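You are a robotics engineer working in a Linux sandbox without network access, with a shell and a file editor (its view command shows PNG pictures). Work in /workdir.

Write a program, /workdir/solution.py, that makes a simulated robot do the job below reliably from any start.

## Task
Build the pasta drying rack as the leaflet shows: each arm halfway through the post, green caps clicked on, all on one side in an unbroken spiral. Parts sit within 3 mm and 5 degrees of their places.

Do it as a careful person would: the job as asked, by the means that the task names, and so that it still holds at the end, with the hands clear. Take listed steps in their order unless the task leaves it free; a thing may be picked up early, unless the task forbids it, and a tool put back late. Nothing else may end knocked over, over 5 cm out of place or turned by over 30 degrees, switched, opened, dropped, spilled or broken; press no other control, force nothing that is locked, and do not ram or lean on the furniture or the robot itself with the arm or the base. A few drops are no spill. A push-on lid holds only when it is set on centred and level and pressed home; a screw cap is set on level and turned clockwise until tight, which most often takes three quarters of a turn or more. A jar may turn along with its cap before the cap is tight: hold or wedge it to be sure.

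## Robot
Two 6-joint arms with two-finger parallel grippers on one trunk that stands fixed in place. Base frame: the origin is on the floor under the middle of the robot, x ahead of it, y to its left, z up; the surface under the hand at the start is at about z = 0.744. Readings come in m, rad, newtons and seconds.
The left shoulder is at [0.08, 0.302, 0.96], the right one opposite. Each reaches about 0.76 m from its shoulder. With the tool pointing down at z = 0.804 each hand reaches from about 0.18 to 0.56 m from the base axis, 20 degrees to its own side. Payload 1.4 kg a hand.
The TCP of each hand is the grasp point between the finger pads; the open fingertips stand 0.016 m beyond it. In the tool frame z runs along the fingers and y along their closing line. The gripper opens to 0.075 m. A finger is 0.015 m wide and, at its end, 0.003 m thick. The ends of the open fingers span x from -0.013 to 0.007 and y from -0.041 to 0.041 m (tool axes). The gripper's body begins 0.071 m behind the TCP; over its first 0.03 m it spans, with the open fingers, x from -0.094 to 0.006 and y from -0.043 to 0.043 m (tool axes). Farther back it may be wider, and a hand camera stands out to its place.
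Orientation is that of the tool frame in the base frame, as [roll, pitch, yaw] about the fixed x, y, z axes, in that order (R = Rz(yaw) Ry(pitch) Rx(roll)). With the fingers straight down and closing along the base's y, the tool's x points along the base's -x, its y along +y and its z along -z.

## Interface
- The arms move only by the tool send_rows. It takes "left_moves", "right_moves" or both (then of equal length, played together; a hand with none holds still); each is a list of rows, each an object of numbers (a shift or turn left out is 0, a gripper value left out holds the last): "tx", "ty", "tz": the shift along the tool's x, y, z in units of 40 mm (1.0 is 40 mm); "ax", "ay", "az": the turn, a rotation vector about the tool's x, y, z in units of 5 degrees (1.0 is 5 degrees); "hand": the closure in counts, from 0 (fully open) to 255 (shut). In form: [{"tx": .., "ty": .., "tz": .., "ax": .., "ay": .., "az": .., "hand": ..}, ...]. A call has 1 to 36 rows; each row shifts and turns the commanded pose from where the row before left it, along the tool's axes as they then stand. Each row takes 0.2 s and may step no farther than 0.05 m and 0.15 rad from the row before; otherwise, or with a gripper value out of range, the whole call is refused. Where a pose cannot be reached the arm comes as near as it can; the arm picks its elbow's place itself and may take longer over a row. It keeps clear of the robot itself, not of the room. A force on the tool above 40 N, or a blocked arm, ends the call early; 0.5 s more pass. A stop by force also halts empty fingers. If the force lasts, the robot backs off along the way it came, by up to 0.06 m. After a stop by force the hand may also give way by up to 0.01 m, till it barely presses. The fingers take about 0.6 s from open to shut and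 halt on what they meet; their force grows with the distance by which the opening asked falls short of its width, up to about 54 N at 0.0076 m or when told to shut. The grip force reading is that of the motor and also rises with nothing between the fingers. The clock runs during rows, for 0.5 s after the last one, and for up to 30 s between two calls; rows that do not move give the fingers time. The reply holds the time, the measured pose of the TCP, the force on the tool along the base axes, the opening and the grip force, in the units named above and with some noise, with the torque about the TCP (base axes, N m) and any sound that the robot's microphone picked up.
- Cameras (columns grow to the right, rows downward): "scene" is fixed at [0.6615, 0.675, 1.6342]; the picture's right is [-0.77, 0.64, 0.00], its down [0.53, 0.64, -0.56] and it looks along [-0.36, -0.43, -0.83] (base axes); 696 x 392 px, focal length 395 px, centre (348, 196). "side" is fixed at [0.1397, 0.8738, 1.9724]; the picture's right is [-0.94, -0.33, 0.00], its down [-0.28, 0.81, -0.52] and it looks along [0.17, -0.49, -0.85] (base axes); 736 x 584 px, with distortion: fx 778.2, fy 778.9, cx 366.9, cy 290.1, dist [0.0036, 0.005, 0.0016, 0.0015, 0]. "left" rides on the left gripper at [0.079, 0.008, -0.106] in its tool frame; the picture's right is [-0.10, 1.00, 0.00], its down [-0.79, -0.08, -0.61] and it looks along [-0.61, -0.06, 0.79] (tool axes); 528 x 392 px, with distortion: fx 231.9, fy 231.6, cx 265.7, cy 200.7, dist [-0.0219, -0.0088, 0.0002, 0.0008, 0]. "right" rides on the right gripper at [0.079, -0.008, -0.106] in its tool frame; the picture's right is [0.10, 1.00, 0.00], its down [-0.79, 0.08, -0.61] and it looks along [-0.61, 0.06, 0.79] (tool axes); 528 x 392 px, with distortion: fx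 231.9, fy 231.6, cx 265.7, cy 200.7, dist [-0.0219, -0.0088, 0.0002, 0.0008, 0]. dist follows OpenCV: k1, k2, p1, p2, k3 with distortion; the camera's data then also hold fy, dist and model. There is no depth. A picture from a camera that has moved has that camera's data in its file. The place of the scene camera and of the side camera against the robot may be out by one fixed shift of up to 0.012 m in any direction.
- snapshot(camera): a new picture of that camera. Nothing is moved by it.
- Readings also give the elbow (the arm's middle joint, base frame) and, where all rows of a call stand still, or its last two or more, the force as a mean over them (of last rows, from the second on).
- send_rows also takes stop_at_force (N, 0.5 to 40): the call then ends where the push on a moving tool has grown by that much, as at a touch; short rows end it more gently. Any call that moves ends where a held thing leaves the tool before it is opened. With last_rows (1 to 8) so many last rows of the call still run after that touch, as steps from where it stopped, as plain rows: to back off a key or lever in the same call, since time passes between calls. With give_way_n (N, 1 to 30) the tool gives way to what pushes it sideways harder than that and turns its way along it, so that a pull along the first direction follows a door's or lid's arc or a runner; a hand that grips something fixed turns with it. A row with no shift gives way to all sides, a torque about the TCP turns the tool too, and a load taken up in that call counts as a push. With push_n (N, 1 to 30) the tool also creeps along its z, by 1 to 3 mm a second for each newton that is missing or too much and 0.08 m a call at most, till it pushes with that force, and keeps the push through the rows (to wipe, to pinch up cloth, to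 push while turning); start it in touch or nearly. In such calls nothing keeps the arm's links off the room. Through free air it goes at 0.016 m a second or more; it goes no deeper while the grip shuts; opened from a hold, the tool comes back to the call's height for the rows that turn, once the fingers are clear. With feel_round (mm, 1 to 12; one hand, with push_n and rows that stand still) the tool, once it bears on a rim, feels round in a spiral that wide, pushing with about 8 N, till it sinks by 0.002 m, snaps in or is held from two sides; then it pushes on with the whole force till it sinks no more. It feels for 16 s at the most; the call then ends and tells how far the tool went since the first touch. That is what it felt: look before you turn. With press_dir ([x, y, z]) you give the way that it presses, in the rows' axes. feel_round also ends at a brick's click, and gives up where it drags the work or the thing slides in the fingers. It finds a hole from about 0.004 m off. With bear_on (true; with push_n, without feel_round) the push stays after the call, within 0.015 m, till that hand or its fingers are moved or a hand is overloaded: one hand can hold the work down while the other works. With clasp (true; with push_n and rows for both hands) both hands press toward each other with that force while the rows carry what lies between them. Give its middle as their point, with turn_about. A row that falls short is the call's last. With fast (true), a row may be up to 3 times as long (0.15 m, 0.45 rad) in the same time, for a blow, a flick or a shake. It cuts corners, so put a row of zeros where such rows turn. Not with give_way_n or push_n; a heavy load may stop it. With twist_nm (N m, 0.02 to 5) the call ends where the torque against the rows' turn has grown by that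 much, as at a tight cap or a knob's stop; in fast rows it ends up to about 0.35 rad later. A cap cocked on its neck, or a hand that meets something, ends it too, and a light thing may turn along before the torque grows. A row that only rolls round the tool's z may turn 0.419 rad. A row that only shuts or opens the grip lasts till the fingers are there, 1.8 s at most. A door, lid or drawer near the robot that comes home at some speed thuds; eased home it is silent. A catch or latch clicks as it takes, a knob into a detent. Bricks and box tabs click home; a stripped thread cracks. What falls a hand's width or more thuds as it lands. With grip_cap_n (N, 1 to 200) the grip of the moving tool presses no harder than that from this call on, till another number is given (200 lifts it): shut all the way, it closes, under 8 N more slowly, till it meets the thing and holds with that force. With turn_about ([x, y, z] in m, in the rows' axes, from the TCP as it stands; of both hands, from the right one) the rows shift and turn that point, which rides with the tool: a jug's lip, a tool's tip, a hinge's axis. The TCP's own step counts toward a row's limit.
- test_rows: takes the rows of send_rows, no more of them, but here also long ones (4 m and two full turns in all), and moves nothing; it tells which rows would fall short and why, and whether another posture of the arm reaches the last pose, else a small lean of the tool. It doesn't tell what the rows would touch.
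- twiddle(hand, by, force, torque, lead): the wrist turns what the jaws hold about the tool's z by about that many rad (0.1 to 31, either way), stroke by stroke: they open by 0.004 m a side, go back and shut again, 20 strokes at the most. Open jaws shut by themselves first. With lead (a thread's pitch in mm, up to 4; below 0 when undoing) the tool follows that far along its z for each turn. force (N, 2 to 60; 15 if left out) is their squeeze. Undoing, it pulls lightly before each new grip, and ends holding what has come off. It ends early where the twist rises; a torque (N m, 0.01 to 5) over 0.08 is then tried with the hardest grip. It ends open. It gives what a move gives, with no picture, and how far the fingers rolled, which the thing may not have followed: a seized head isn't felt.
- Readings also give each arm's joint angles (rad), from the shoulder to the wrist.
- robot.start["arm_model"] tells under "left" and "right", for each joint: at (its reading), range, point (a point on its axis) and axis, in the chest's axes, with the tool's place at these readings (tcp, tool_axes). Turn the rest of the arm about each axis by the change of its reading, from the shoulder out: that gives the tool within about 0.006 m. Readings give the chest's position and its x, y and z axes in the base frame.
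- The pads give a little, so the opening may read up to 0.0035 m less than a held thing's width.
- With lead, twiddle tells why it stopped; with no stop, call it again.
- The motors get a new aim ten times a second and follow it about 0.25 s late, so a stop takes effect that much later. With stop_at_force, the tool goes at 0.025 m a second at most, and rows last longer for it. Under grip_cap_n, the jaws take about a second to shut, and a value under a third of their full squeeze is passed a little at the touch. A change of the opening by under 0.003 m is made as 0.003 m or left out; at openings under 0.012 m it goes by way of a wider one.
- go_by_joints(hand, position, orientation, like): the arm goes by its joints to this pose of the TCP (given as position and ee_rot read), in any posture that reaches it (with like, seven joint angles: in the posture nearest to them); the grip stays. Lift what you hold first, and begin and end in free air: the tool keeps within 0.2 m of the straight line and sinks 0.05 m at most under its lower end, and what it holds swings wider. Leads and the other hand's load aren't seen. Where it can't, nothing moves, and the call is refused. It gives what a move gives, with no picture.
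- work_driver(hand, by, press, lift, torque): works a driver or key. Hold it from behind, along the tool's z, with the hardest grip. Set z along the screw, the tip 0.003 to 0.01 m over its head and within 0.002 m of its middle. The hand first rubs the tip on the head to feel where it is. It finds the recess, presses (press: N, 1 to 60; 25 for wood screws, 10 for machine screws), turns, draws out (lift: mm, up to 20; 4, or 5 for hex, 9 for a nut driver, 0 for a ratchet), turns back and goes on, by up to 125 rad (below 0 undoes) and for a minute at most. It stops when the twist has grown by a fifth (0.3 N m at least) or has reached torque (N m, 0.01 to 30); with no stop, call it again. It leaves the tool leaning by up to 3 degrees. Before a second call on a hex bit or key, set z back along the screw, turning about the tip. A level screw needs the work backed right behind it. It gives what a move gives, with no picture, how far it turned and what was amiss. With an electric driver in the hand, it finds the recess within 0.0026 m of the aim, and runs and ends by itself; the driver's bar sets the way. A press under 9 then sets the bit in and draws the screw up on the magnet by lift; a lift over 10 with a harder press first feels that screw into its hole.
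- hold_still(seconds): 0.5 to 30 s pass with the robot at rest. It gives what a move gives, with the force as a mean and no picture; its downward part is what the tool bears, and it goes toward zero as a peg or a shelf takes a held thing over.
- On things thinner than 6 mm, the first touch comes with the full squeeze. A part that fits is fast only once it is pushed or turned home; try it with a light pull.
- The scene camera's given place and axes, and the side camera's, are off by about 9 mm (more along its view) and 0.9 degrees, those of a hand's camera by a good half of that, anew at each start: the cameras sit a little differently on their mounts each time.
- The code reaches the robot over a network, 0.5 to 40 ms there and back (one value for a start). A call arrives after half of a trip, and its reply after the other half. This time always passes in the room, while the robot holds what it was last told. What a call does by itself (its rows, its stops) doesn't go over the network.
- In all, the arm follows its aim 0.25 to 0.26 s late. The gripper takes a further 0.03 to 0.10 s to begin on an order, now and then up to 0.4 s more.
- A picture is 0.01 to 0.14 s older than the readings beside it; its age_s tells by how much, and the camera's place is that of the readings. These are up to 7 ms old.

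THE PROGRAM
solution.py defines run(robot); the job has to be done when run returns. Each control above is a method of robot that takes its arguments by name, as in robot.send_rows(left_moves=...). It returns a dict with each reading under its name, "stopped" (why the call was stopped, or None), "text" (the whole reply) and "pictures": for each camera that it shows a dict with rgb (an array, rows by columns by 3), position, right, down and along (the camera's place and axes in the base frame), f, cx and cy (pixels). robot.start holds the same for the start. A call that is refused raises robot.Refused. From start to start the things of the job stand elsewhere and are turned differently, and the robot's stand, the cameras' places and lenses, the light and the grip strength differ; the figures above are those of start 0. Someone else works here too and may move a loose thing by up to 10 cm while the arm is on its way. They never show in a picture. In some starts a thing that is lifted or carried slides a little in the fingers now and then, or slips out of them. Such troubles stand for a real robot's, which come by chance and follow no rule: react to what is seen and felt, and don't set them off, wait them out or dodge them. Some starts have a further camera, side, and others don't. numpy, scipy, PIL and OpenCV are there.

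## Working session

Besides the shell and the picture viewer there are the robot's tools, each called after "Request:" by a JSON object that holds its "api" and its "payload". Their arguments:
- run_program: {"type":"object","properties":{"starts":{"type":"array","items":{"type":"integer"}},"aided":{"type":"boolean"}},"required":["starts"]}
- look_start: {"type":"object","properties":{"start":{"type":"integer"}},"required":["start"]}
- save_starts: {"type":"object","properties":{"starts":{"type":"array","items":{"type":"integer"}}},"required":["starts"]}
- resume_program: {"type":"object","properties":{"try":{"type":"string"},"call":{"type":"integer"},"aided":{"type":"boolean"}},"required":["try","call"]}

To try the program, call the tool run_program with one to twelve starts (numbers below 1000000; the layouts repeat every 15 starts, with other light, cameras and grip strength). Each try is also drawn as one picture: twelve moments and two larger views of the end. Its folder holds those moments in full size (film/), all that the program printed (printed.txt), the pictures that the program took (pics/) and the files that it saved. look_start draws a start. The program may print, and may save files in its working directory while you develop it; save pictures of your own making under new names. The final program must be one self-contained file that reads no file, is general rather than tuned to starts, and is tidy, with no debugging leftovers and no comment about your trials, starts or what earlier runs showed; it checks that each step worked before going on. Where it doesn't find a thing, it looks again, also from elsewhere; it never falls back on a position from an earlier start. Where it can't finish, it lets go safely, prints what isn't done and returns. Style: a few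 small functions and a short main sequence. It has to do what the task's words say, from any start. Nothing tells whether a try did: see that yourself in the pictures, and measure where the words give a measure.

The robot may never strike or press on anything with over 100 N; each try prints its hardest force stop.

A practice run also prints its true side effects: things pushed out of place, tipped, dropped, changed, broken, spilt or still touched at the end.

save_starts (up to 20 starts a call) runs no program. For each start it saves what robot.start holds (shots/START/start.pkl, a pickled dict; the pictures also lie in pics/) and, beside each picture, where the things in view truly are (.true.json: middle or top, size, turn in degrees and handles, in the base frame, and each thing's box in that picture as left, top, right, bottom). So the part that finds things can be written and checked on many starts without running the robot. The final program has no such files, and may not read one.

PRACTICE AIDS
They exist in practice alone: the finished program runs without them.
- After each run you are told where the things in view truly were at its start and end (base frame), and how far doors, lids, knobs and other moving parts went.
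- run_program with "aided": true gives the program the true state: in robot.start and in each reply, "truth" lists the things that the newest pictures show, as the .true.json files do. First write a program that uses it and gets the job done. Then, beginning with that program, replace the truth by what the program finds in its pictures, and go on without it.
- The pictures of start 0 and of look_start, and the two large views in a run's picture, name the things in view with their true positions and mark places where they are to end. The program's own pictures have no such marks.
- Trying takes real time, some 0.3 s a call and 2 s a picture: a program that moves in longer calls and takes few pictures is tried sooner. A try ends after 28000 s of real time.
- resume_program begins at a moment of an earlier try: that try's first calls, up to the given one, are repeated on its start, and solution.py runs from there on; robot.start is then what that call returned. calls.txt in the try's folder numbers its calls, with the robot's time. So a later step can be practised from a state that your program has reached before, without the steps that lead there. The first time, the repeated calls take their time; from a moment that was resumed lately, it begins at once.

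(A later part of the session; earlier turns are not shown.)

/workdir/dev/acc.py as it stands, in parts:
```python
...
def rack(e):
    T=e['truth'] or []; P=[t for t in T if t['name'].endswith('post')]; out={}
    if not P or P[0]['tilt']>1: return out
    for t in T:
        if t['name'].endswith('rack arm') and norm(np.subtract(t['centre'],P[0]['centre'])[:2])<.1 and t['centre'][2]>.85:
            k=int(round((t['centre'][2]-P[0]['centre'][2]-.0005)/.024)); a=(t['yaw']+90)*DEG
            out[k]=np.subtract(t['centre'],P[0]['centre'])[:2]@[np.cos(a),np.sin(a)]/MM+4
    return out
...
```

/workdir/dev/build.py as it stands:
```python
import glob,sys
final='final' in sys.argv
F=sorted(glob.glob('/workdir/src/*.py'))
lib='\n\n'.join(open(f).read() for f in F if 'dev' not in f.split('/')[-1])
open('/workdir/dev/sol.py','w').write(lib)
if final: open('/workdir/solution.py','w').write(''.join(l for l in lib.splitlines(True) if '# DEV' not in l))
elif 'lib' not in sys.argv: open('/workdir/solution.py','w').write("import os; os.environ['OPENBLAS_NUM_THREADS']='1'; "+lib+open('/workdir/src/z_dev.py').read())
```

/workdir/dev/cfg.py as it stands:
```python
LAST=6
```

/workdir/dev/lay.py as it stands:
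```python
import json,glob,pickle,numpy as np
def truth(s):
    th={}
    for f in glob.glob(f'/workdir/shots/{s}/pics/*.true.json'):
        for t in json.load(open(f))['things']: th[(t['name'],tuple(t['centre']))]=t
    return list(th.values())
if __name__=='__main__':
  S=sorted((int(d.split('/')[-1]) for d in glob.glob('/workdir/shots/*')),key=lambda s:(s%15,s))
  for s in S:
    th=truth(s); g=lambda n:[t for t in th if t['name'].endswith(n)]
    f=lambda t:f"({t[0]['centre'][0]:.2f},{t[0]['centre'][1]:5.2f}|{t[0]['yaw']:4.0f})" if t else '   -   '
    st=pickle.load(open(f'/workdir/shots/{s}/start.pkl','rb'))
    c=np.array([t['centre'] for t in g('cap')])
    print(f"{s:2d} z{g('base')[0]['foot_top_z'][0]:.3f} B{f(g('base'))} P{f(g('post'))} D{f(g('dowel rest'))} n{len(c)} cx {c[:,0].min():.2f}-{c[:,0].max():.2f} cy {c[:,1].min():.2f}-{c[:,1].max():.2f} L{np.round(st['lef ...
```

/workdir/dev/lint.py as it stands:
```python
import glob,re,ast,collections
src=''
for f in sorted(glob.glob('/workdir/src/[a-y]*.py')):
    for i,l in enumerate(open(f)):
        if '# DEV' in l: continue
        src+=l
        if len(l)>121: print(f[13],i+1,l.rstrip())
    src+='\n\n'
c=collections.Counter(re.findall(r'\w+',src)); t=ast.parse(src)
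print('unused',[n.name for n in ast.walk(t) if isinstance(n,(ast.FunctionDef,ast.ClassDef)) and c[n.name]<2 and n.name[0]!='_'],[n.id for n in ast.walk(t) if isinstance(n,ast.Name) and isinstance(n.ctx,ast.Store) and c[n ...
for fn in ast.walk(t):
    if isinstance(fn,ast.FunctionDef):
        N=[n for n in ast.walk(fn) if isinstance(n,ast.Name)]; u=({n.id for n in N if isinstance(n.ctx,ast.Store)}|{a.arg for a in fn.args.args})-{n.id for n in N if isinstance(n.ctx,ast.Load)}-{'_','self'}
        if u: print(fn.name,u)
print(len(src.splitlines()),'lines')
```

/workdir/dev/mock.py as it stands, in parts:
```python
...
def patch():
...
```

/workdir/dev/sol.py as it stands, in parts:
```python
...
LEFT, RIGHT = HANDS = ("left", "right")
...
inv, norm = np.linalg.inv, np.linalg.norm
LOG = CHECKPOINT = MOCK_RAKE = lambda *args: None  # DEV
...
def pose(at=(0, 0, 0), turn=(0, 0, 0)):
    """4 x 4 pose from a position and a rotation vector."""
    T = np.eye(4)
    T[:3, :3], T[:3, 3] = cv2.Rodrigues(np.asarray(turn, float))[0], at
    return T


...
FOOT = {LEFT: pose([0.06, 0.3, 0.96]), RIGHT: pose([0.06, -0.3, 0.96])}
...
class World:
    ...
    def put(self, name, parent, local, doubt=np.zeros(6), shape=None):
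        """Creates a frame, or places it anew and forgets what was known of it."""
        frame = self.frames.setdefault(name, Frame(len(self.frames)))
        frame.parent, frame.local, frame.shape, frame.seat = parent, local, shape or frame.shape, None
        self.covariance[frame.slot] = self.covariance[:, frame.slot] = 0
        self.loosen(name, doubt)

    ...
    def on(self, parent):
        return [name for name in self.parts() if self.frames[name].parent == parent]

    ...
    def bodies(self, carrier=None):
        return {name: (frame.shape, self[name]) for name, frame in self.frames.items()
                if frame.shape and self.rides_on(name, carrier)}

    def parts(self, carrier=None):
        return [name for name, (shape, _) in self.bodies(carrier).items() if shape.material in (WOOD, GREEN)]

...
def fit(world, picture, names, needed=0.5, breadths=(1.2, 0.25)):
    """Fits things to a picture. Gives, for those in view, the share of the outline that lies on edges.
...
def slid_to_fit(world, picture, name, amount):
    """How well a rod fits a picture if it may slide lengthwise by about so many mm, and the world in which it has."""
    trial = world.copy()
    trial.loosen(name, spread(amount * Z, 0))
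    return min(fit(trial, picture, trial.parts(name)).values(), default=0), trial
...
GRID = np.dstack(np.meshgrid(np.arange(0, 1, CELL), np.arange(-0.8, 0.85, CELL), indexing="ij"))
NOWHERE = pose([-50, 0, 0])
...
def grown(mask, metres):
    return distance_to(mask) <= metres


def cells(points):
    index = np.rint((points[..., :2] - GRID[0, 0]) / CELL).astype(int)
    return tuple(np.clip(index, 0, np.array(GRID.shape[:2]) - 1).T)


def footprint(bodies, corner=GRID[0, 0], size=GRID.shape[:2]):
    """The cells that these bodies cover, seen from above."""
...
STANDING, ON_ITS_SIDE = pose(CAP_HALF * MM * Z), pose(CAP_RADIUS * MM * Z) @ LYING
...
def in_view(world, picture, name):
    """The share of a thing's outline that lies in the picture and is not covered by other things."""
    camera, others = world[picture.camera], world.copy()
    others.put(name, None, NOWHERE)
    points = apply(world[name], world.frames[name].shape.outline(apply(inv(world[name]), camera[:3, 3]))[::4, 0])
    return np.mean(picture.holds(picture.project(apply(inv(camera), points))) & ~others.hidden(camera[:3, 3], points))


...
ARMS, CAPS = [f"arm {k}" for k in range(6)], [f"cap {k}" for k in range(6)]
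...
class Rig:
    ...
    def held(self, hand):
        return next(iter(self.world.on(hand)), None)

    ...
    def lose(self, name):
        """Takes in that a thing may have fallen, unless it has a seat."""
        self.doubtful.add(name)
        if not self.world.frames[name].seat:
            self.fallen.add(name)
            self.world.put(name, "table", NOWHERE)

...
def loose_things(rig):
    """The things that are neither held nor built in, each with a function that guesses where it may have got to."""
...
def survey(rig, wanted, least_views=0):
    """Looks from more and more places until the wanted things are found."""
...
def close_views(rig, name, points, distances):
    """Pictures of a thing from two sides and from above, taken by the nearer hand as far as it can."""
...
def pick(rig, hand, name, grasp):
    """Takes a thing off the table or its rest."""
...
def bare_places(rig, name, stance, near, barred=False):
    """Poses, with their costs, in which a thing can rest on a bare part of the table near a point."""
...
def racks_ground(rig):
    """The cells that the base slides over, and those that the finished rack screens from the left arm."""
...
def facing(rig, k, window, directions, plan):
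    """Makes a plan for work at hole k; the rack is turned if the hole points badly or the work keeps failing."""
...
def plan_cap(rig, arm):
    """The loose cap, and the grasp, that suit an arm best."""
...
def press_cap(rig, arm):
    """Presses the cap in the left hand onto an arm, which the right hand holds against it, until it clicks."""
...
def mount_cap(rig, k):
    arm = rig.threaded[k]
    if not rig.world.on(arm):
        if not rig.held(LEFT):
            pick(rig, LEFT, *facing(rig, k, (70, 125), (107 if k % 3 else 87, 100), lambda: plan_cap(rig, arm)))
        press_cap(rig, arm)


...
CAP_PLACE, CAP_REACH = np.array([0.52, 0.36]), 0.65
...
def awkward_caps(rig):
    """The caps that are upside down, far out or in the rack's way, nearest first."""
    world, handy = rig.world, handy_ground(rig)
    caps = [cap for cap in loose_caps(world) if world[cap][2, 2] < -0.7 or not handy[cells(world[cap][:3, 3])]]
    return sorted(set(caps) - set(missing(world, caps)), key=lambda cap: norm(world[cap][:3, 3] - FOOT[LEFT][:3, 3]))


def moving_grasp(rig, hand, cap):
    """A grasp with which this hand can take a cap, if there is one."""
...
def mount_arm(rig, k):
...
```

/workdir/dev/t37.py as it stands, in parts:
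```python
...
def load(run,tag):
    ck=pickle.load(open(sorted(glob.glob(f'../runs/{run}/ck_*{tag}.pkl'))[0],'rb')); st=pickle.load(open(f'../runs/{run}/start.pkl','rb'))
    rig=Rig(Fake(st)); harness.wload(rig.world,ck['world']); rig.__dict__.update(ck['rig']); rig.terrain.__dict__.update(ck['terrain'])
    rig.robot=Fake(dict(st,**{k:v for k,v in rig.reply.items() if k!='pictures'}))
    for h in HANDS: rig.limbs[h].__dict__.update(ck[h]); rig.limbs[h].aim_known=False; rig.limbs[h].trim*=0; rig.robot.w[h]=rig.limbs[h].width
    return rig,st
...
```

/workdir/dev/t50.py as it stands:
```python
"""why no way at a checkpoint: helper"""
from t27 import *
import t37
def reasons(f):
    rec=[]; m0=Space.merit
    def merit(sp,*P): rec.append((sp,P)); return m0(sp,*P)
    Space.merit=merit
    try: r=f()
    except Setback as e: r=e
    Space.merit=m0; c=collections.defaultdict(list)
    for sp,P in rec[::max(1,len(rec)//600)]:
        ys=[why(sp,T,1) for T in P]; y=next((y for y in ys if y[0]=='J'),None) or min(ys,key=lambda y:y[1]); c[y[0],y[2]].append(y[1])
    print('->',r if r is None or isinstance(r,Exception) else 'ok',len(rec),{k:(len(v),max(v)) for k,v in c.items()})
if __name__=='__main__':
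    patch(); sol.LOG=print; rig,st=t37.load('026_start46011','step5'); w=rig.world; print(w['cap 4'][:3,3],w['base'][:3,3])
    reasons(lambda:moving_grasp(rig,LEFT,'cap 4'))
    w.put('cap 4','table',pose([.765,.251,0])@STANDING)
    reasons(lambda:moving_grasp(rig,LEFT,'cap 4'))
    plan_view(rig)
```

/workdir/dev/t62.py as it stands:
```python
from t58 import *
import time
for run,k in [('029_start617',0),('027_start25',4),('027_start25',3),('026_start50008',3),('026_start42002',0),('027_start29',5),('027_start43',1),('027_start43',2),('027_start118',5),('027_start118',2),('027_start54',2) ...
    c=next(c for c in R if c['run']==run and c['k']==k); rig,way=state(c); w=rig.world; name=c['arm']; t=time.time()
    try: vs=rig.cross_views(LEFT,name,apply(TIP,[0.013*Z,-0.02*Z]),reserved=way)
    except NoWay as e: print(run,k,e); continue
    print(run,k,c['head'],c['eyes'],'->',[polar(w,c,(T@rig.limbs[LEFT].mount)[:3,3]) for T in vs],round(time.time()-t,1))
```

```bash
cd /workdir && dev/e <<'E'
sub('g','knowledge + 8 * np.eye(3)','knowledge + 3 * np.eye(3)')
sub('g','0.08 * endwise ** 2','0.2 * endwise ** 2')
E
cd dev && python3 t62.py; python3 t58.py 2>&1 | cut -c1-150 | head -30
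```

```text
029_start617 0 107 [(34, 20, 220), (34, 21, 218)] -> [(53, 40, 298), (73, 0, 228)] 0.7
027_start25 4 79 [(44, 1, 166), (45, 1, 164)] -> [(42, 0, 177), (82, 0, 229)] 0.5
027_start25 3 49 [(54, 1, 167), (55, 1, 164)] -> [(131, 0, 302), (71, 0, 178)] 0.7
026_start50008 3 49 [(55, 2, 172), (56, 2, 169)] -> [(50, 0, 177), (91, 20, 180)] 0.5
026_start42002 0 107 [(-49, 0, 175), (-50, -2, 170)] -> [(-48, 0, 177), (73, 20, 229)] 0.6
027_start29 5 110 [(-33, 0, 172), (50, 20, 288)] -> [(-30, 0, 176), (70, 0, 298)] 0.6
027_start43 1 53 [(46, 0, 177), (47, 0, 174)] -> [(127, 0, 232), (67, 0, 178)] 1.0
027_start43 2 106 [(32, -1, 176), (54, 0, 176)] -> [(53, 40, 298), (73, 0, 228)] 0.7
027_start118 5 109 [(-30, -2, 173), (52, 19, 293)] -> [(-29, 0, 176), (71, 0, 298)] 0.6
027_start118 2 106 [(35, -1, 171), (35, -1, 169)] -> [(-46, 0, 177), (75, 0, 229)] 0.5
027_start54 2 110 [(-33, 0, 178), (70, 19, 299)] -> [(49, 20, 297), (69, 0, 228)] 0.7
027_start54 0 111 [(27, 19, 223), (49, 19, 227)] -> [(49, 40, 298), (69, 0, 228)] 0.7
029_start617 0 107 [0.52 0.04]
   el 0 [-30, 30, 50, 55, 75]
   el 20 [-30, 30, 55, 75]
   el 40 [30, 55]
027_start25 4 79 [ 0.52 -0.01]
   el 1 [40, 60, 80, 85, 100]
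   el 2 [45]
   el 21 [40, 60, 80]
027_start25 3 49 [ 0.52 -0.01]
   el 1 [30, 50, 70, 90, 110, 130]
   el 2 [55, 75]
   el 21 [30, 50, 70, 90, 110]
026_start50008 3 49 [ 0.45 -0.02]
   el 1 [30, 50, 70, 90, 110, 130]
   el 2 [50, 70, 90, 110, 130]
   el 21 [30, 50, 70, 90, 110, 130]
   el 22 [50, 70, 90, 110]
   el 41 [30, 50, 70, 90, 110, 130]
026_start42002 0 107 [ 0.47 -0.01]
   el 0 [-50, -30, 30]
   el 20 [-30, 30, 50, 55, 75]
   el 40 [30, 55]
027_start29 5 110 [0.48 0.01]
   el 0 [-35, 30, 50, 70]
   el 20 [30, 50]
027_start43 1 53 [0.47 0.04]
   el 0 [45, 65, 85, 105, 125]
   el 20 [25, 45, 65, 85, 105]
   el 40 [25, 45, 65, 85]
```

```bash
cd /workdir && grep -n "def slid_to_fit" -B22 -A22 src/c_vision.py; grep -n "def fit(" -A42 src/c_vision.py; cat dev/all.sh; grep -n "mean" src/*.py | cut -c1-170
```

```text
374-    good = [name for name in shares if shares[name] >= needed]
375-    TRACE(trial, picture, names, outline, miss, shares)  # DEV
376-    if len(good) == len(shares) > 0:
377-        world.commit(trial.error, covariance)
378-    elif sum(points[name].sum() for name in good) > 0.35 * len(miss):
379-        shares.update(fit(world, picture, good, needed, breadths))
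380-    else:
381-        shares = {name: min(share, 0.9 * needed) for name, share in shares.items()}
382-    return shares
383-
384-
385-def fit_nearby(world, picture, name):
386-    """Seeks a thing near its expected place: alone, and together with all that it is joined to."""
387-    for amount, sought in itertools.product((3, 9), (world.parts(world.carriers(name)[-1]), [name])):
388-        trial = world.copy()
389-        trial.unsettle([name], amount)
390-        if fit(trial, picture, sought, needed=0.6).get(name, 0) >= 0.6:
391-            world.become(trial)
392-            return True
393-    return False
394-
395-
396:def slid_to_fit(world, picture, name, amount):
397-    """How well a rod fits a picture if it may slide lengthwise by about so many mm, and the world in which it has."""
398-    trial = world.copy()
399-    trial.loosen(name, spread(amount * Z, 0))
400-    return min(fit(trial, picture, trial.parts(name)).values(), default=0), trial
401-def TRACE(*args): pass  # DEV
358:def fit(world, picture, names, needed=0.5, breadths=(1.2, 0.25)):
359-    """Fits things to a picture. Gives, for those in view, the share of the outline that lies on edges.
360-
361-    Only things that reach the needed share change the estimate."""
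362-    trial = world.copy()
363-    for breadth in (*breadths, None, None):
364-        outline = Outline(trial, picture, names)
365-        if len(outline.pixels) < 6:
366-            return {}
367-        if breadth:
368-            search(trial, picture, outline, breadth)
369-        else:
370-            covariance, miss = refine(trial, picture, outline)
371-    hits, points = np.abs(miss) < 1.2, {name: outline.owners == i for i, name in enumerate(names)}
372-    weights = np.where(outline.faint & ~hits, 0.25, 1)
373-    shares = {name: np.average(hits[own], weights=weights[own]) for name, own in points.items() if own.sum() >= 6}
374-    good = [name for name in shares if shares[name] >= needed]
375-    TRACE(trial, picture, names, outline, miss, shares)  # DEV
376-    if len(good) == len(shares) > 0:
377-        world.commit(trial.error, covariance)
378-    elif sum(points[name].sum() for name in good) > 0.35 * len(miss):
379-        shares.update(fit(world, picture, good, needed, breadths))
380-    else:
381-        shares = {name: min(share, 0.9 * needed) for name, share in shares.items()}
382-    return shares
383-
384-
385-def fit_nearby(world, picture, name):
386-    """Seeks a thing near its expected place: alone, and together with all that it is joined to."""
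387-    for amount, sought in itertools.product((3, 9), (world.parts(world.carriers(name)[-1]), [name])):
388-        trial = world.copy()
389-        trial.unsettle([name], amount)
390-        if fit(trial, picture, sought, needed=0.6).get(name, 0) >= 0.6:
391-            world.become(trial)
392-            return True
393-    return False
394-
395-
396-def slid_to_fit(world, picture, name, amount):
397-    """How well a rod fits a picture if it may slide lengthwise by about so many mm, and the world in which it has."""
398-    trial = world.copy()
399-    trial.loosen(name, spread(amount * Z, 0))
400-    return min(fit(trial, picture, trial.parts(name)).values(), default=0), trial
#!/bin/bash
cd /workdir/dev; export OPENBLAS_NUM_THREADS=1
timeout 570 python3 mock.py "${1:-[0,30,1,31,2,32,3,18,4,19,5,35,80,6,21]}" > ../tmp/o1 2>&1 &
timeout 570 python3 mock.py "${2:-[81,7,8,9,10,25,40,11,12,13,28,118,14,29]}" > ../tmp/o2 2>&1; wait; cat ../tmp/o1 ../tmp/o2 | cut -c1-260
src/c_vision.py:329:        edge, border = nearness[picture.edge_distance[:, outline.materials[rows], directions, y, x]].mean(2)
src/e_find.py:56:def mean_under(values, mask):
src/e_find.py:67:        filled = mean_under(materials[..., bodies[-1][0].material] + np.float32(0.3) * ~seen, inner)
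src/e_find.py:68:        bare = mean_under(materials[..., BLUE] + np.float32(0.4) * ~seen, grown(inner, 0.036) & ~grown(inner, 0.016))
src/e_find.py:95:    view = from_above(world, picture, picture.material, np.mean([apply(T, shape.centre)[2] for shape, T in low]))
src/e_find.py:123:            scores.append(mean_under(streak.clip(0, 0.3), line) * (terrain.bare & (terrain.inland > 0.025)) - 0.04)
src/e_find.py:139:        if share > needed and taken[footprint(trial.bodies(name).values())].mean() < 0.4:
src/e_find.py:163:    return np.mean([shares.get(part, 0) * min(1, 1.25 * in_view(world, picture, part))
src/e_find.py:203:    return np.mean(picture.holds(picture.project(apply(inv(camera), points))) & ~others.hidden(camera[:3, 3], points))
src/e_find.py:229:    inward = unit(GRID[table & (distance < distance[table].min() + 0.03)].mean(0))
src/g_rig.py:199:        for T in viewpoints(self.limbs[hand], points.mean(0), self.world[name][:3, 2], distances, pitches, earlier):
src/k_arms.py:143:        move_rack(world, np.mean(after - before, axis=0), turned)
src/k_arms.py:144:    LOG('  swing', round(turn / DEG, 1), round(turned / DEG, 1), np.mean(after - before, axis=0) / MM)  # DEV
src/l_caps.py:229:    """The arm that is meant for hole k first serves the left hand as a rake for caps beyond its reach."""
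src/m_main.py:32:    """Looks the rack over from both sides and places each arm along its hole by the mean of these views."""
```

```bash
cd /workdir && grep -n "SETBACK" runs/029_start617/out.txt | cut -c1-200; awk '/SETBACK/{f=1} f&&/see#/' runs/029_start617/out.txt | head -24 | cut -c1-110; echo; for r in runs/02[67]_*; do awk -v r=$r '/SETBACK/{f=1} /best /{f=0} f&&/see#/&&/arm|a[0-5]:/{print r, $0}' $r/out.txt; done | cut -d'|' -f1 | cut -c6-130 | head -50
```

```text
257:SETBACK Setback('arm 0 is stuck in the mouth of its hole') ['mount_first_arm', 'mount_arm', 'thread_arm']
352:SETBACK Setback('arm 0 is stuck in the post') ['mount_first_arm', 'mount_arm', 'thread_arm', 'slide_arm']
   see#169 scene b:81 p:98 a0:99 | b[5,5,-1]y2t0 p[4,5,1]y-88t0 a0[4,2,0]
   see#170 side  b:100 a0:96 | b[5,5,-1]y2t0 a0[4,2,0]
   see#171 left  b:95 p:97 | b[5,5,-1]y2t0 p[4,5,1]y-88t0
   see#172 right b:100 p:100 a0:100 | b[5,5,-1]y2t0 p[4,5,1]y-88t0 a0[4,2,0]
   see#174 right b:93 a0:94 | b[5,5,-1]y2t0 a0[2,5,0]
   see#176 left  b:100 p:96 a0:97 | b[4,5,-1]y2t0 p[4,5,1]y-88t0 a0[1,7,1]
   see#179 left  p:76 a0:98 | p[3,5,1]y-88t0 a0[3,5,0]
   see#182 left  p:72 a0:99 | p[4,4,1]y-88t0 a0[4,5,0]
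   see#190 left  p:83 a0:97 | p[4,4,1]y-89t0 a0[5,5,0]
   see#192 left  p:83 a0:96 | p[4,4,1]y-89t0 a0[4,5,-1]
   see#194 left  p:87 a0:95 | p[3,4,1]y-89t0 a0[4,4,0]
   see#196 left  p:90 a0:98 | p[3,4,1]y-89t1 a0[3,4,0]
   see#198 left  p:92 a0:95 | p[3,4,0]y-88t2 a0[4,6,-1]
   see#200 left  p:91 a0:98 | p[3,4,0]y-89t2 a0[5,2,0]
   see#202 left  p:91 a0:95 | p[2,4,0]y-89t2 a0[4,2,-1]
   see#204 left  p:90 a0:93 | p[2,4,0]y-89t2 a0[4,2,-1]
   see#206 left  p:92 a0:92 | p[2,5,0]y-88t2 a0[5,3,0]
   see#208 left  p:90 a0:93 | p[2,5,0]y-88t2 a0[5,0,0]
   see#210 left  p:93 a0:98 | p[2,4,0]y-89t2 a0[6,1,0]
   see#212 left  p:88 a0:91 | p[2,4,0]y-88t2 a0[5,-2,-1]
   see#214 left  p:91 a0:92 | p[2,5,0]y-89t2 a0[5,2,0]
   see#216 left  p:89 a0:91 | p[2,4,0]y-88t2 a0[6,-1,0]
   see#218 left  p:92 a0:91 | p[2,5,0]y-89t3 a0[6,1,0]
   see#220 left  p:91 a0:90 | p[2,4,0]y-88t2 a0[5,1,-1]

026_start40003    see#239 scene b:99 p:86 c0:0 a0:95 a1:99 a2:91 
026_start40003    see#240 side  b:99 p:98 a0:92 a1:74 a2:84 
026_start40003    see#241 left  b:100 a0:71 
026_start40003    see#242 right b:86 p:100 a0:98 a1:27 a2:93 
026_start41011    see#195 scene b:96 p:96 a0:94 a1:92 a2:25 
026_start41011    see#196 side  b:87 a0:100 a2:78 
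026_start41011    see#197 left  b:100 a0:92 a1:80 
026_start41011    see#198 right b:83 p:96 a0:93 a1:88 a2:57 
026_start42002    see#165 side  b:100 p:86 a0:94 
026_start42002    see#167 right b:99 p:100 a0:100 
026_start43008    see#432 scene b:99 p:97 c0:100 c1:100 c2:100 a0:88 a1:71 a2:68 
026_start43008    see#433 side  b:100 a0:83 a1:100 a2:100 
026_start43008    see#434 left  b:100 p:100 c0:80 a0:98 a2:100 
026_start43008    see#435 right b:100 p:100 c1:87 c2:100 a0:81 a1:94 
026_start43008    see#437 right b:91 p:100 a0:94 a1:93 a2:96 
026_start43008    see#438 right b:91 p:94 a0:89 a1:96 a2:100 
026_start43008    see#520 scene b:100 p:97 c0:100 c1:92 c2:100 a0:83 a1:69 a2:74 a3:98 
026_start43008    see#521 side  b:100 a0:100 a1:99 a2:100 a3:97 
026_start43008    see#522 left  b:100 p:100 c0:56 a0:100 a2:100 a3:99 
026_start43008    see#523 right b:100 p:100 c1:88 c2:100 a0:85 a1:100 
026_start44014    see#537 scene b:100 p:100 c0:78 c3:80 c4:83 a0:89 a1:86 a2:94 
026_start44014    see#538 side  b:98 p:96 c0:100 c3:100 c4:100 a0:100 a1:92 a2:97 
026_start44014    see#539 left  b:100 p:100 c0:92 c3:100 a0:94 a1:83 a2:84 a3:40 
026_start44014    see#540 right b:98 c4:100 a0:83 a3:3 
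026_start44014    see#716 scene b:98 p:98 c0:100 c3:100 a0:92 a1:86 a2:82 a3:35 a4:93 a5:92 
026_start44014    see#717 side  b:80 p:74 c0:100 c3:99 c4:100 a0:89 a1:97 a2:97 a4:99 a5:98 
026_start44014    see#718 left  b:98 p:96 a0:88 a1:88 a2:100 a4:76 a5:91 
026_start44014    see#719 right b:100 c3:92 c4:100 a0:83 a1:75 a3:0 
026_start44014    see#779 scene b:100 p:96 c0:100 c3:93 c4:100 a0:90 a1:96 a2:92 a3:40 a4:90 a5:91 
026_start44014    see#780 side  b:81 p:69 c0:100 c3:100 c4:100 a0:80 a1:99 a2:98 a4:99 a5:96 
026_start44014    see#781 left  b:94 p:93 a0:86 a1:99 a2:100 a3:25 a4:79 a5:80 
026_start44014    see#782 right b:100 c3:87 c4:100 a0:94 a3:3 
026_start44014    see#784 left  b:93 p:88 c4:0 a0:75 a1:93 a2:95 a3:12 a4:100 a5:99 
026_start44014    see#786 right b:99 p:85 c0:100 c3:83 c4:100 a0:93 a1:87 a2:86 a3:0 a4:91 a5:97 
026_start44014    see#854 scene b:100 p:97 c0:100 c3:73 a0:79 a1:85 a2:96 a3:36 a4:93 a5:94 
026_start44014    see#855 side  b:81 p:71 c0:100 c3:98 c4:100 a0:88 a1:98 a2:99 a4:99 a5:96 
026_start44014    see#856 left  b:96 p:94 a0:85 a1:96 a2:80 a4:85 a5:89 
026_start44014    see#857 right b:100 c3:86 c4:100 a0:83 a1:100 a3:0 
026_start44014    see#859 left  b:92 p:92 a0:73 a1:93 a2:98 a3:29 a4:98 a5:92 
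026_start44014    see#861 right b:99 p:80 c0:82 c3:83 c4:100 a0:85 a1:86 a2:87 a3:0 a4:92 a5:93 
026_start44014    see#928 scene b:98 p:98 c0:92 c3:91 c4:57 a0:90 a1:85 a2:93 a3:39 a4:86 a5:86 
026_start44014    see#929 side  b:80 p:68 c0:100 c3:100 c4:100 a0:87 a1:99 a2:96 a4:99 a5:94 
026_start44014    see#930 left  b:99 p:93 a0:81 a1:97 a2:99 a3:33 a4:93 a5:88 
026_start44014    see#931 right b:100 c3:94 c4:100 a0:100 a3:0 
026_start44014    see#933 left  b:92 p:88 c4:14 a0:78 a1:83 a2:92 a3:43 a4:96 a5:98 
026_start44014    see#935 right b:98 p:82 c0:92 c3:100 c4:100 a0:97 a1:83 a2:86 a3:0 a4:96 a5:89 
026_start44014    see#1004 scene b:97 p:98 c0:100 c3:91 a0:88 a1:92 a2:87 a3:37 a4:91 a5:89 
026_start44014    see#1005 side  b:79 p:73 c0:100 c3:98 c4:100 a0:84 a1:94 a2:96 a4:99 a5:96 
026_start44014    see#1006 left  b:100 p:96 a0:81 a1:89 a2:100 a3:12 a4:94 a5:95 
026_start44014    see#1007 right b:100 c3:93 c4:100 a0:94 a1:88 a3:0 
```

```bash
cd /workdir && sed -n '195,400p' runs/029_start617/out.txt | grep -E "dab|thread|SETBACK|centre|STEP|settle" | cut -c1-170
```

```text
   settle right [-0.2  2.9  0. ]
   settle right [-1.4  0.6  0.6]
  best thread arm 0 (30, 3)
   settle right [-1.3  1.2 -1.4]
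   settle right [ 0.  -0.5 -1.1]
   dab [-0.  -0.5 -4.1] [ 0.6 -1.2  1.4] [ 1.1 -3.   8.3] [ 2.1 -2.3  3.3  1.3  0.1 -1.4]
   settle right [-0.9 -2.2  6.2]
   settle right [ 0.9  1.3 -0.7]
   settle right [ 0.4  0.9 -0.1]
   dab [ 0.4  0.9 -3.1] [ 1.3 -1.4  0.3] [ 1.2 -2.8  7.4] [ 0.4 -2.2  3.1  1.5 -0.2 -1.2]
   settle right [ 1.3 -2.2  4.5]
   settle right [ 0.2 -1.7 -0.3]
   settle right [-1.7 -0.3  0.3]
   settle right [-0.4  1.6  0.2]
   settle right [ 1.9  0.3 -1.3]
   settle right [ 1.4  3.8 -0.6]
   settle right [-1.6 -0.3  1.2]
   settle right [-0.7 -1.6  0.7]
   settle right [-0.1 -1.  -0.1]
   dab [-0.1 -1.  -3.1] [ 0.8 -1.   2. ] [-0.7 -2.2  8.1] [-0.5 -2.1  3.7  1.2 -0.6 -0.5]
SETBACK Setback('arm 0 is stuck in the mouth of its hole') ['mount_first_arm', 'mount_arm', 'thread_arm']
  best thread arm 0 (30, 3)
   settle right [-0.7 -0.3 -1.2]
   settle right [0.3 1.  1. ]
   settle right [-0.   1.2  0.8]
   settle right [ 1.  -0.5 -0.7]
   settle right [ 0.6 -1.5 -0.3]
   settle right [ 0.2  1.  -0.1]
   dab [ 0.2  1.  -3.1] [-0.3 -0.2  2.8] [-1.1 -0.5 12.3] [ 0.9 -0.6 11.9 -1.6 -1.5 -0.8]
  thread -94 [ -0.5  -4.2 -95.6  -2.2   0.8  -0.9]
  thread -65 [ -1.4  -2.8 -68.4  -2.2   1.2  -0.9]
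  thread -37 [  0.2  -0.7 -65.    0.3   1.9  -2. ]
  thread -75 [  0.5  -2.3 -66.5  -0.9   0.4  -0.5]
  thread -35 [ -0.4  -1.2 -53.   -0.1   1.4  -1.8]
  thread -63 [  0.4  -2.7 -54.5  -1.3   0.6  -1.5]
  thread -24 [  0.5  -0.8 -56.8   0.6   1.7  -3. ]
  thread -67 [  0.7  -2.2 -57.7  -1.    0.3  -1.6]
  thread -27 [  0.9  -1.  -48.8   0.4   1.5  -2.8]
  thread -59 [  0.4  -2.3 -48.7  -1.    0.9  -1.3]
  thread -18 [  0.4  -0.6 -46.9   0.8   2.   -3.2]
  thread -57 [  1.2  -1.8 -49.   -0.5   0.4  -2.1]
  thread -18 [  1.2  -1.5 -46.7   0.6   2.1  -3.5]
  thread -57 [  0.6  -1.9 -46.5  -0.6   0.9  -2.4]
  thread -16 [  0.1  -0.6 -44.1   0.5   1.5  -3.7]
  thread -54 [ -0.   -0.9 -45.3  -0.1   0.8  -3.1]
  thread -14 [  0.6  -1.1 -42.7   0.3   1.8  -4. ]
  thread -53 [  0.7  -2.1 -44.8  -1.1   0.4  -2.8]
SETBACK Setback('arm 0 is stuck in the post') ['mount_first_arm', 'mount_arm', 'thread_arm', 'slide_arm']
   settle left [-0.5  0.3  0.6]
  thread -13 [ -2.7   0.  -36.2   0.3   1.7  -2.1]
  thread -46 [ -1.2   0.8 -36.2   0.2  -0.1  -2.4]
  thread -5 [-2.   0.3 -7.5 -1.4  1.4 -2.7]
  thread 0 [-1.6  0.7 -0.9 -1.8  1.4 -2.3]
  centre -0.9
   settle left [-0.   0.  -0.9]
   settle left [-0.6  0.6 -1.1]
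   settle left [-0.   0.5 -0.9]
   settle left [ 0.2  0.4 -0.7]
   settle left [0.1 0.5 0.1]
  centre 0.1
```

```bash
cd /workdir && dev/e <<'E'
sub('h','''def look_again(rig, least_views=0):''','''def still_threaded(rig, arm):
    """Whether the pictures that show the post also show an arm in it; while that is in doubt, closer ones are taken."""
    world, score, closer = rig.world, 0, close_views(rig, arm, [-0.12 * Z, 0.12 * Z], (0.24, 0.3))
    for picture in itertools.chain(map(rig.picture, rig.casts), closer):
        if fit(world, picture, world.parts()).get("post", 0) >= 0.5 and in_view(world, picture, arm) > 0.5:
            score += slid_to_fit(world, picture, arm, 40)[0] - 0.5
            LOG('   threaded', arm, round(score, 2))  # DEV
        if score > 0.55:
            break
    return score >= 0


def look_again(rig, least_views=0):''')
sub('h','''    survey(rig, loose_things(rig), least_views)
''','''    survey(rig, loose_things(rig), least_views)
    for k, arm in list(rig.threaded.items()):
        if arm in rig.doubtful and not world.on(arm) and not still_threaded(rig, arm):
            world.frames[rig.threaded.pop(k)].seat = None
            rig.lose(arm)
            survey(rig, loose_things(rig))
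''')
sub('h','for name in wanted if camera_set else ():','for name in filter(world.parts, wanted if camera_set else ()):')
sub('e','''        if share > needed and taken[footprint(trial.bodies(name).values())].mean() < 0.4:
''','''        overlap = taken[footprint(trial.bodies(name).values())]
        if share > needed and overlap.sum() < 0.4 * overlap.size:
''')
sub('l','''def mount_cap(rig, k):
    arm = rig.threaded[k]
    if not rig.world.on(arm):
        if not rig.held(LEFT):
            pick(rig, LEFT, *facing(rig, k, (70, 125), (107 if k % 3 else 87, 100), lambda: plan_cap(rig, arm)))
        press_cap(rig, arm)


''','')
sub('m','''def measure_arms(rig):''','''def mount_cap(rig, k):
    if k not in rig.threaded:
        mount_arm(rig, k)
    arm = rig.threaded[k]
    if not rig.world.on(arm):
        if not rig.held(LEFT):
            pick(rig, LEFT, *facing(rig, k, (70, 125), (107 if k % 3 else 87, 100), lambda: plan_cap(rig, arm)))
        press_cap(rig, arm)


def measure_arms(rig):''')
sub('l','''CAP_PLACE, CAP_REACH = np.array([0.52, 0.36]), 0.65


def handy_ground(rig):
    return (norm(GRID - FOOT[LEFT][:2, 3], axis=2) < CAP_REACH) & ~racks_ground(rig)
''','''CAP_PLACE, CAP_REACH = np.array([0.52, 0.36]), 0.6


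def handy_ground(rig):
    """The cells from which the left hand can easily take a cap, also beside the finished rack."""
    cramped = grown(rig.terrain.height > 0.02, 0.07) | racks_ground(rig)
    return (norm(GRID - FOOT[LEFT][:2, 3], axis=2) < CAP_REACH) & ~cramped
''')
E
cat dev/mock.py | head -70; grep -n "def plan_view" -A14 dev/t50.py
```

```text
"""kinematics-only dry run of the planning on saved starts: python3 mock.py "[starts]" [v]"""
from cal import *
import cal,types,traceback,harness,os
from lay import truth
sol.TRACE=lambda *a:0
class Fake:
    Refused=RuntimeError
    def __init__(s,st):
        s.start=st; s.aim={h:tool_reading(st,h) for h in HANDS}; s.q={h:joints(FOOT[h],s.aim[h]) for h in HANDS}; s.w=dict.fromkeys(HANDS,.075); s.t=0; s.n=0
    def reply(s,text=''):
        r=dict(stopped=None,text=text,time_s=s.t); s.n+=1
        for h in HANDS:
            T=link_poses(FOOT[h],s.q[h])[-1]; r[h+'_position']=T[:3,3]; r[h+'_ee_rot']=Rotation.from_matrix(T[:3,:3]).as_euler('xyz'); r[h+'_grip_width']=s.w[h]; r[h+'_joint angles']=s.q[h]; r[h+'_ft_force']=[0,0,0]
        return r
    def go_by_joints(s,hand,position,orientation,**k): s.aim[hand]=link_poses(FOOT[hand],s.q[hand])[-1]; return s.reply()
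    def hold_still(s,seconds): s.t+=seconds; return s.reply()
    def send_rows(s,**kw):
        for h in HANDS:
            for r in kw.get(h+'_moves',[]):
                v=np.array([r.get(k,0) for k in('tx','ty','tz','ax','ay','az')])*np.repeat([.04,5*DEG],3); assert norm(v[:3])<.05 and norm(v[3:])<.15,v
                s.aim[h]=s.aim[h]@pose(v[:3],v[3:]); a=joints(FOOT[h],s.aim[h]); s.q[h]=np.clip(s.q[h],a-STICTION,a+STICTION); s.t+=.2
                if 'hand' in r: s.w[h]=.075*(1-r['hand']/255)
        s.t+=.5; return s.reply('snap' if len(kw)==2 else '')
def make(s):
    if isinstance(s,str):
        import t37; rig,st=t37.load(s,'step1'); rig.terrain.add(rig.world,Picture('scene',st['pictures']['scene'],rig.casts['scene'])); return rig
    st=pickle.load(open(f'/workdir/shots/{s}/start.pkl','rb')); rig=Rig(Fake(st)); w=rig.world; f=f'/workdir/tmp/mock{s}.pkl'
    if not os.path.exists(f):
        for c in ["scene","side","left","right"]*2: study(rig,Picture(c,st['pictures'][c],rig.casts[c]),AS_LAID_OUT)
        for t in truth(s):
            if t['name']=='drying rack post' and missing(w,['post']): w.put('post','table',pose([*t['centre'][:2],0],(t['yaw']+90)*DEG*Z)@lying(POST,33,90)[0])
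        for c,t in zip(CAPS,[t for t in truth(s) if t['name']=='arm end cap']): w.put(c,'table',pose([*t['centre'][:2],.011]))
        rig.terrain.add(w,Picture('scene',st['pictures']['scene'],rig.casts['scene']))
        pickle.dump((harness.wstate(w),rig.terrain.__dict__),open(f,'wb'))
    a,rig.terrain.__dict__=pickle.load(open(f,'rb')); harness.wload(w,a)
    if w['arm 0'][0,2]<0: w.put('arm rest','table',w.frames['arm rest'].local@pose(turn=np.pi*Z)); print('flipped',end=' ')
    rig.terrain.bare|=grown(footprint(w.bodies('table').values()),.045); rig.terrain.add(w,Picture('scene',st['pictures']['scene'],rig.casts['scene']))
    rig.doubtful=set(); return rig
def check(rig,camera,names,moved=1,if_in_view=0):
    if not names or if_in_view: return
    rig.robot.t+=.5; w=rig.world; o=Outline(w,Picture(camera,rig.robot.start['pictures'][camera]),names); w.covariance*=.3
    bad=[n for i,n in enumerate(names) if (o.owners==i).sum()<6]
    if bad: raise Setback(f'unseen {bad} by {camera}')
grip0=Rig.grip
def grip(rig,hand,width):
    grip0(rig,hand,width or (.038 if rig.limbs[hand].width>.06 else .02)); rig.limbs[hand].shut=width==0; return rig.limbs[hand].width
def feel(rig,hand,camera,target,entry,tip,depth,force):
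    w=rig.world; rig.check(camera,[rig.held(hand),target]); rig.glide(hand,tool_for(w,hand,rig.held(hand),w[target]@entry@pose(.008*Z)@inv(tip)))
def slid(w,p,n,a):
    w=w.copy(); w.loosen(n,spread(1,0)); return 1,w
def patch():
    Rig.check=check; Rig.grip=grip; sol.feel_in=feel; Limb.strain=lambda *a:0; Rig.picture=lambda *a:0; sol.TRIES=1; sol.slid_to_fit=slid
    keep={}
    def mr(rig,cap,d):
        keep.update({c:rig.world.frames[c].local for c in awkward_caps(rig)}); keep[cap]=pose(d)@keep[cap]
    def sv(rig,*a,**k):
        park(rig,*HANDS)
        while keep: c,T=keep.popitem(); rig.world.put(c,'table',T)
    sol.survey=sv; sol.MOCK_RAKE=mr
if __name__=='__main__':
  patch(); fit0=sol.fit
  for s in eval(sys.argv[1]):
    sol.fit=fit0; sol.LOG=lambda *a:0; t=time.time(); rig=make(s); L=[]; sol.fit=lambda *a,**k:0
    sol.LOG=lambda *a:L.append(a) if a[0].strip() not in('settle','find','centre','centre end','thread','swing','squeeze','post miss','slide') else 0
    try:
        for i,(step,*args) in enumerate(sol.STEPS): L.append(('STEP',i,round(rig.robot.t),round(time.time()-t))); step(rig,*args)
        res='OK'
    except Setback as e: res=f'step {i} {e} @'+'>'.join(f.name for f in traceback.extract_tb(e.__traceback__)[1:] if f.name not in('persist','best_of','<lambda>'))
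    if len(sys.argv)>2: print(' '.join(('\n' if a[0]=='STEP' else '')+' '.join(map(str,a)) for a in L))
    print(s,res,'t',round(rig.robot.t),'n',rig.robot.n,'cpu',round(time.time()-t),*[np.hstack(a[1:]).astype(int) for a in L if a[0]=='spot'],[a[1:] for a in L if a[0]=='ARM'][:1],[a[1] for a in L if a[0]=='turn' and abs(a[1])>5],'rake',sum(a[0]=='rake' for a in L),'over',[a[2][0] for a in L if 'take over' in str(a)],'moved',sum('put down' in str(a) for a in L),'low',[(a[1],a[2][0]) for a in L if 'best' in a[0] and a[2][0]<7],flush=True)
```

```bash
cd /workdir/dev && cat > t63.py <<'E'
from t50 import *
import mock,glob
patch(); sol.TRACE=lambda *a:None; sol.LOG=lambda *a:0
for run in sorted(d.split('/')[-1] for d in glob.glob('../runs/02[679]_*')):
    try: rig,st=t37.load(run,'step1')
    except Exception as e: continue
    w=rig.world; H=handy_ground(rig); old=(norm(GRID-FOOT[LEFT][:2,3],axis=2)<.65)&~racks_ground(rig)
    busy=grown(footprint(w.bodies("table").values())|~rig.terrain.bare,0.025)
    places=bare_places(rig,'cap 0',STANDING,CAP_PLACE,racks_ground(rig))[::24]
    hs=''.join('H' if H[cells(T[:3,3])] else '.' for _,T in places[:40])
    edge=H&grown(~H,.006)&~busy; pts=GRID[edge][::9]; bad=[]
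    aw=len(awkward_caps(rig)); aw0=sum(not old[cells(w[c][:3,3])] for c in CAPS)
    for c in CAPS: w.put(c,'table',NOWHERE)
    for p in pts:
        w.put('cap 0','table',pose([*p,0])@STANDING)
        if moving_grasp(rig,LEFT,'cap 0') is None: bad.append(np.round(p,2).tolist())
    print(run,'awk',aw0,aw,'free cm2',int((H&~busy).sum()/4),hs,len(pts),bad[:4],flush=True)
E
timeout 560 python3 t63.py
```

```text
026_start40003 awk 1 2 free cm2 714 HHHHHHHHHHHHHHHHHHHHHHHHHHHHHHHHHHHHHHHH 13 []
026_start40005 awk 1 1 free cm2 587 HHHHHHHHHHHH.HHHHHHH.H..HH.HHHHH.HHHH.H. 11 []
026_start41011 awk 0 0 free cm2 823 HHHHHHHHHHHHHHHHHHHHHHHHHHHHHHHHHHHHHHHH 13 []
026_start42002 awk 3 3 free cm2 817 HHHHHHHHHHHHHHHHHHHHHHHHHHHHHHHHHHHHHHHH 18 []
026_start43008 awk 1 2 free cm2 538 HHHHHHHH.H.HHH..H.H.H.H..H..HHHHH.HHHH.H 18 []
026_start44014 awk 4 4 free cm2 777 HHHHHHHHHHHHHHHHHHHHHHHHHHHHHHHHHHHHHHHH 12 []
026_start45005 awk 1 2 free cm2 1019 HHHHHHHHHHHHHHHHHHHHHHHHHHHHHHHHHHHHHHHH 16 []
026_start46011 awk 3 3 free cm2 443 HHHHHHHHHHHHHHHHHHHHHHHHHHHHHHHHHHHHHHHH 6 []
026_start47002 awk 1 2 free cm2 614 HHHHHHHHHHHHHHHHHHHHHHHHHHHHHHHHHHHHHHHH 9 []
026_start48008 awk 2 3 free cm2 513 HHHHHHHHHHHHHHHHHHHHHHHHHHHHHHHHHHHHHHHH 13 []
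026_start49016 awk 3 4 free cm2 555 H.HHHH.HH.HHH.HHH.H.H.HH.HH.HHHH.HHH.HHH 15 []
026_start50008 awk 1 1 free cm2 901 HHHHHHHHHHHHHHHHHHHHHHHHHHHHHHHHHHHHHHHH 13 []
027_start103 awk 3 3 free cm2 230 HHHHHHHHHHHHHHHHHHHHHH.................. 8 []
027_start118 awk 1 2 free cm2 802 HHHHHHHHHHHHHHHHHHHHHHHHHHHHHHHHHHHHHHHH 10 []
027_start133 awk 3 3 free cm2 222 HHHHHHHHHHHHHHHHHHHHHHH................. 8 []
027_start19 awk 2 3 free cm2 925 HHHHHHHHHHHHHHHHHHHHHHHHHHHHHHHHHHHHHHHH 8 []
027_start20 awk 2 3 free cm2 676 HHHHHHHHHHHHHHHHHHHHHHHHHHHHHHHHHHHHHHHH 17 []
027_start25 awk 5 5 free cm2 546 HHHHHHHHHHHHHHHHHHHHHHHHHHHHHHHHHHHHHHHH 9 []
027_start29 awk 2 2 free cm2 616 HHHHHHHHHHHHHHHHHHHHHHHHHHHHHHHHHHH..H.H 11 []
027_start36 awk 2 3 free cm2 566 HHHHHHHHHHHHHHHHHHHHHHHHHHHHHHHHHHHHHHHH 8 []
027_start40 awk 3 4 free cm2 774 HHHHHHHHHHHHHHHHHHHHHHHHHHHHHHHHHHHHHHHH 15 []
027_start43 awk 3 3 free cm2 249 HHHHHHHHHHHHHHHHHHHHHHHH................ 9 []
027_start48 awk 1 2 free cm2 361 HHHHHHHHHHHHHHHHHHHHHHHHHHHHHHHHH.H.HH.. 9 []
027_start54 awk 3 3 free cm2 982 HHHHHHHHHHHHHHHHHHHHHHHHHHHHHHHHHHHHHHHH 15 []
029_start617 awk 3 3 free cm2 674 HHHHHHHHHHHHHHHHHHHHHHHHHHHHHHHHHHHHHHHH 10 []
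029_start620 awk 1 2 free cm2 1049 HHHHHHHHHHHHHHHHHHHHHHHHHHHHHHHHHHHHHHHH 16 []
```

```bash
cd /workdir && dev/e <<'E'
sub('l','bare_places(rig, cap, stance, CAP_PLACE, racks_ground(rig))','bare_places(rig, cap, stance, CAP_PLACE, ~handy_ground(rig))')
E
python3 dev/lint.py; bash dev/all.sh
```

```text
unused ['run'] []
2674 lines
0 OK t 873 n 421 cpu 69 [440 125  13 240] [(0, 88)] [-41, 40, 8, -122, -47, -9, -9, 40] rake 0 over [] moved 1 low [('take an arm', 6), ('thread arm 5', 6)]
30 OK t 855 n 401 cpu 65 [440   5  14 245] [(0, 87)] [-40, 40, -130, -84, 40] rake 0 over [] moved 1 low []
1 OK t 793 n 366 cpu 46 [485 -44  14 255] [(0, 40)] [47, -130, -74, 40] rake 0 over [] moved 0 low []
31 OK t 866 n 408 cpu 48 [520  10  22 200] [(0, 40)] [47, -130, -84, 40] rake 0 over [] moved 3 low []
2 OK t 888 n 426 cpu 48 [515  30  15 195] [(0, 106)] [-59, 40, -130, -93, 40] rake 0 over [] moved 3 low []
32 OK t 893 n 417 cpu 52 [470  -9  17 242] [(0, 106)] [-59, 40, -130, -84, 40] rake 0 over [] moved 3 low []
3 OK t 852 n 406 cpu 64 [480   0  37 285] [(0, 38)] [39, 9, 19, -130, -83, 40] rake 0 over [] moved 2 low []
flipped 18 OK t 972 n 457 cpu 56 [520  15  39 225] [(0, 38)] [39, 9, 19, -130, -84, 40] rake 2 over [16, 16, 12, 12] moved 3 low []
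4 OK t 1000 n 484 cpu 64 [495  70   4 220] [(0, 108)] [-61, 40, -130, -93, -9, -9, 40] rake 1 over [16, 16, 12, 12] moved 4 low []
81 OK t 1032 n 491 cpu 64 [515  30  38 138] [(1, 53)] [51, -27, 40, -130, -83, 40] rake 1 over [6, 6, 15, 15, 16, 16, 12, 12] moved 3 low [('take over post', 6), ('take over post', 6)]
7 OK t 867 n 413 cpu 49 [490 -34  14 180] [(0, 97)] [-50, 40, -130, -84, 40] rake 0 over [] moved 2 low []
8 OK t 893 n 424 cpu 49 [515  30  37 305] [(0, 114)] [-67, 40, -130, -93, 40] rake 0 over [] moved 3 low []
9 OK t 889 n 424 cpu 48 [520   5  34 255] [(0, 114)] [-67, 40, -130, -83, 40] rake 0 over [] moved 3 low []
10 OK t 887 n 419 cpu 57 [495 -14  15 274] [(0, 104)] [-57, 40, -131, -83, 40] rake 0 over [] moved 3 low []
25 OK t 953 n 459 cpu 49 [515  -9  41 195] [(0, 104)] [-57, 40, -130, -83, 40] rake 0 over [15, 15] moved 5 low []
40 OK t 920 n 437 cpu 56 [515  -9  18 235] [(0, 104)] [-57, 40, -130, -84, 40] rake 0 over [] moved 4 low []
11 OK t 917 n 439 cpu 55 [485 -64  12 245] [(0, 100)] [-53, 40, -130, -74, 40] rake 0 over [] moved 4 low []
12 OK t 916 n 436 cpu 52 [490 -29  12 149] [(0, 83)] [-36, 40, -130, -74, 40] rake 0 over [15, 15] moved 3 low []
13 OK t 832 n 402 cpu 52 [455 180  12 200] [(0, 68)] [-21, 41, -130, -46, 40] rake 0 over [] moved 1 low []
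```

```bash
cd /workdir && : > dev/cfg.py && python3 dev/build.py && (bash dev/all.sh "[19,5,35,80,6,21]" "[28,118,14,29]" > tmp/mock_rest.txt 2>&1 &) ; df -h /workdir | tail -1; du -sh runs
```

```text
/dev/vda        252G   24G   58G  29% /
22G	runs
```

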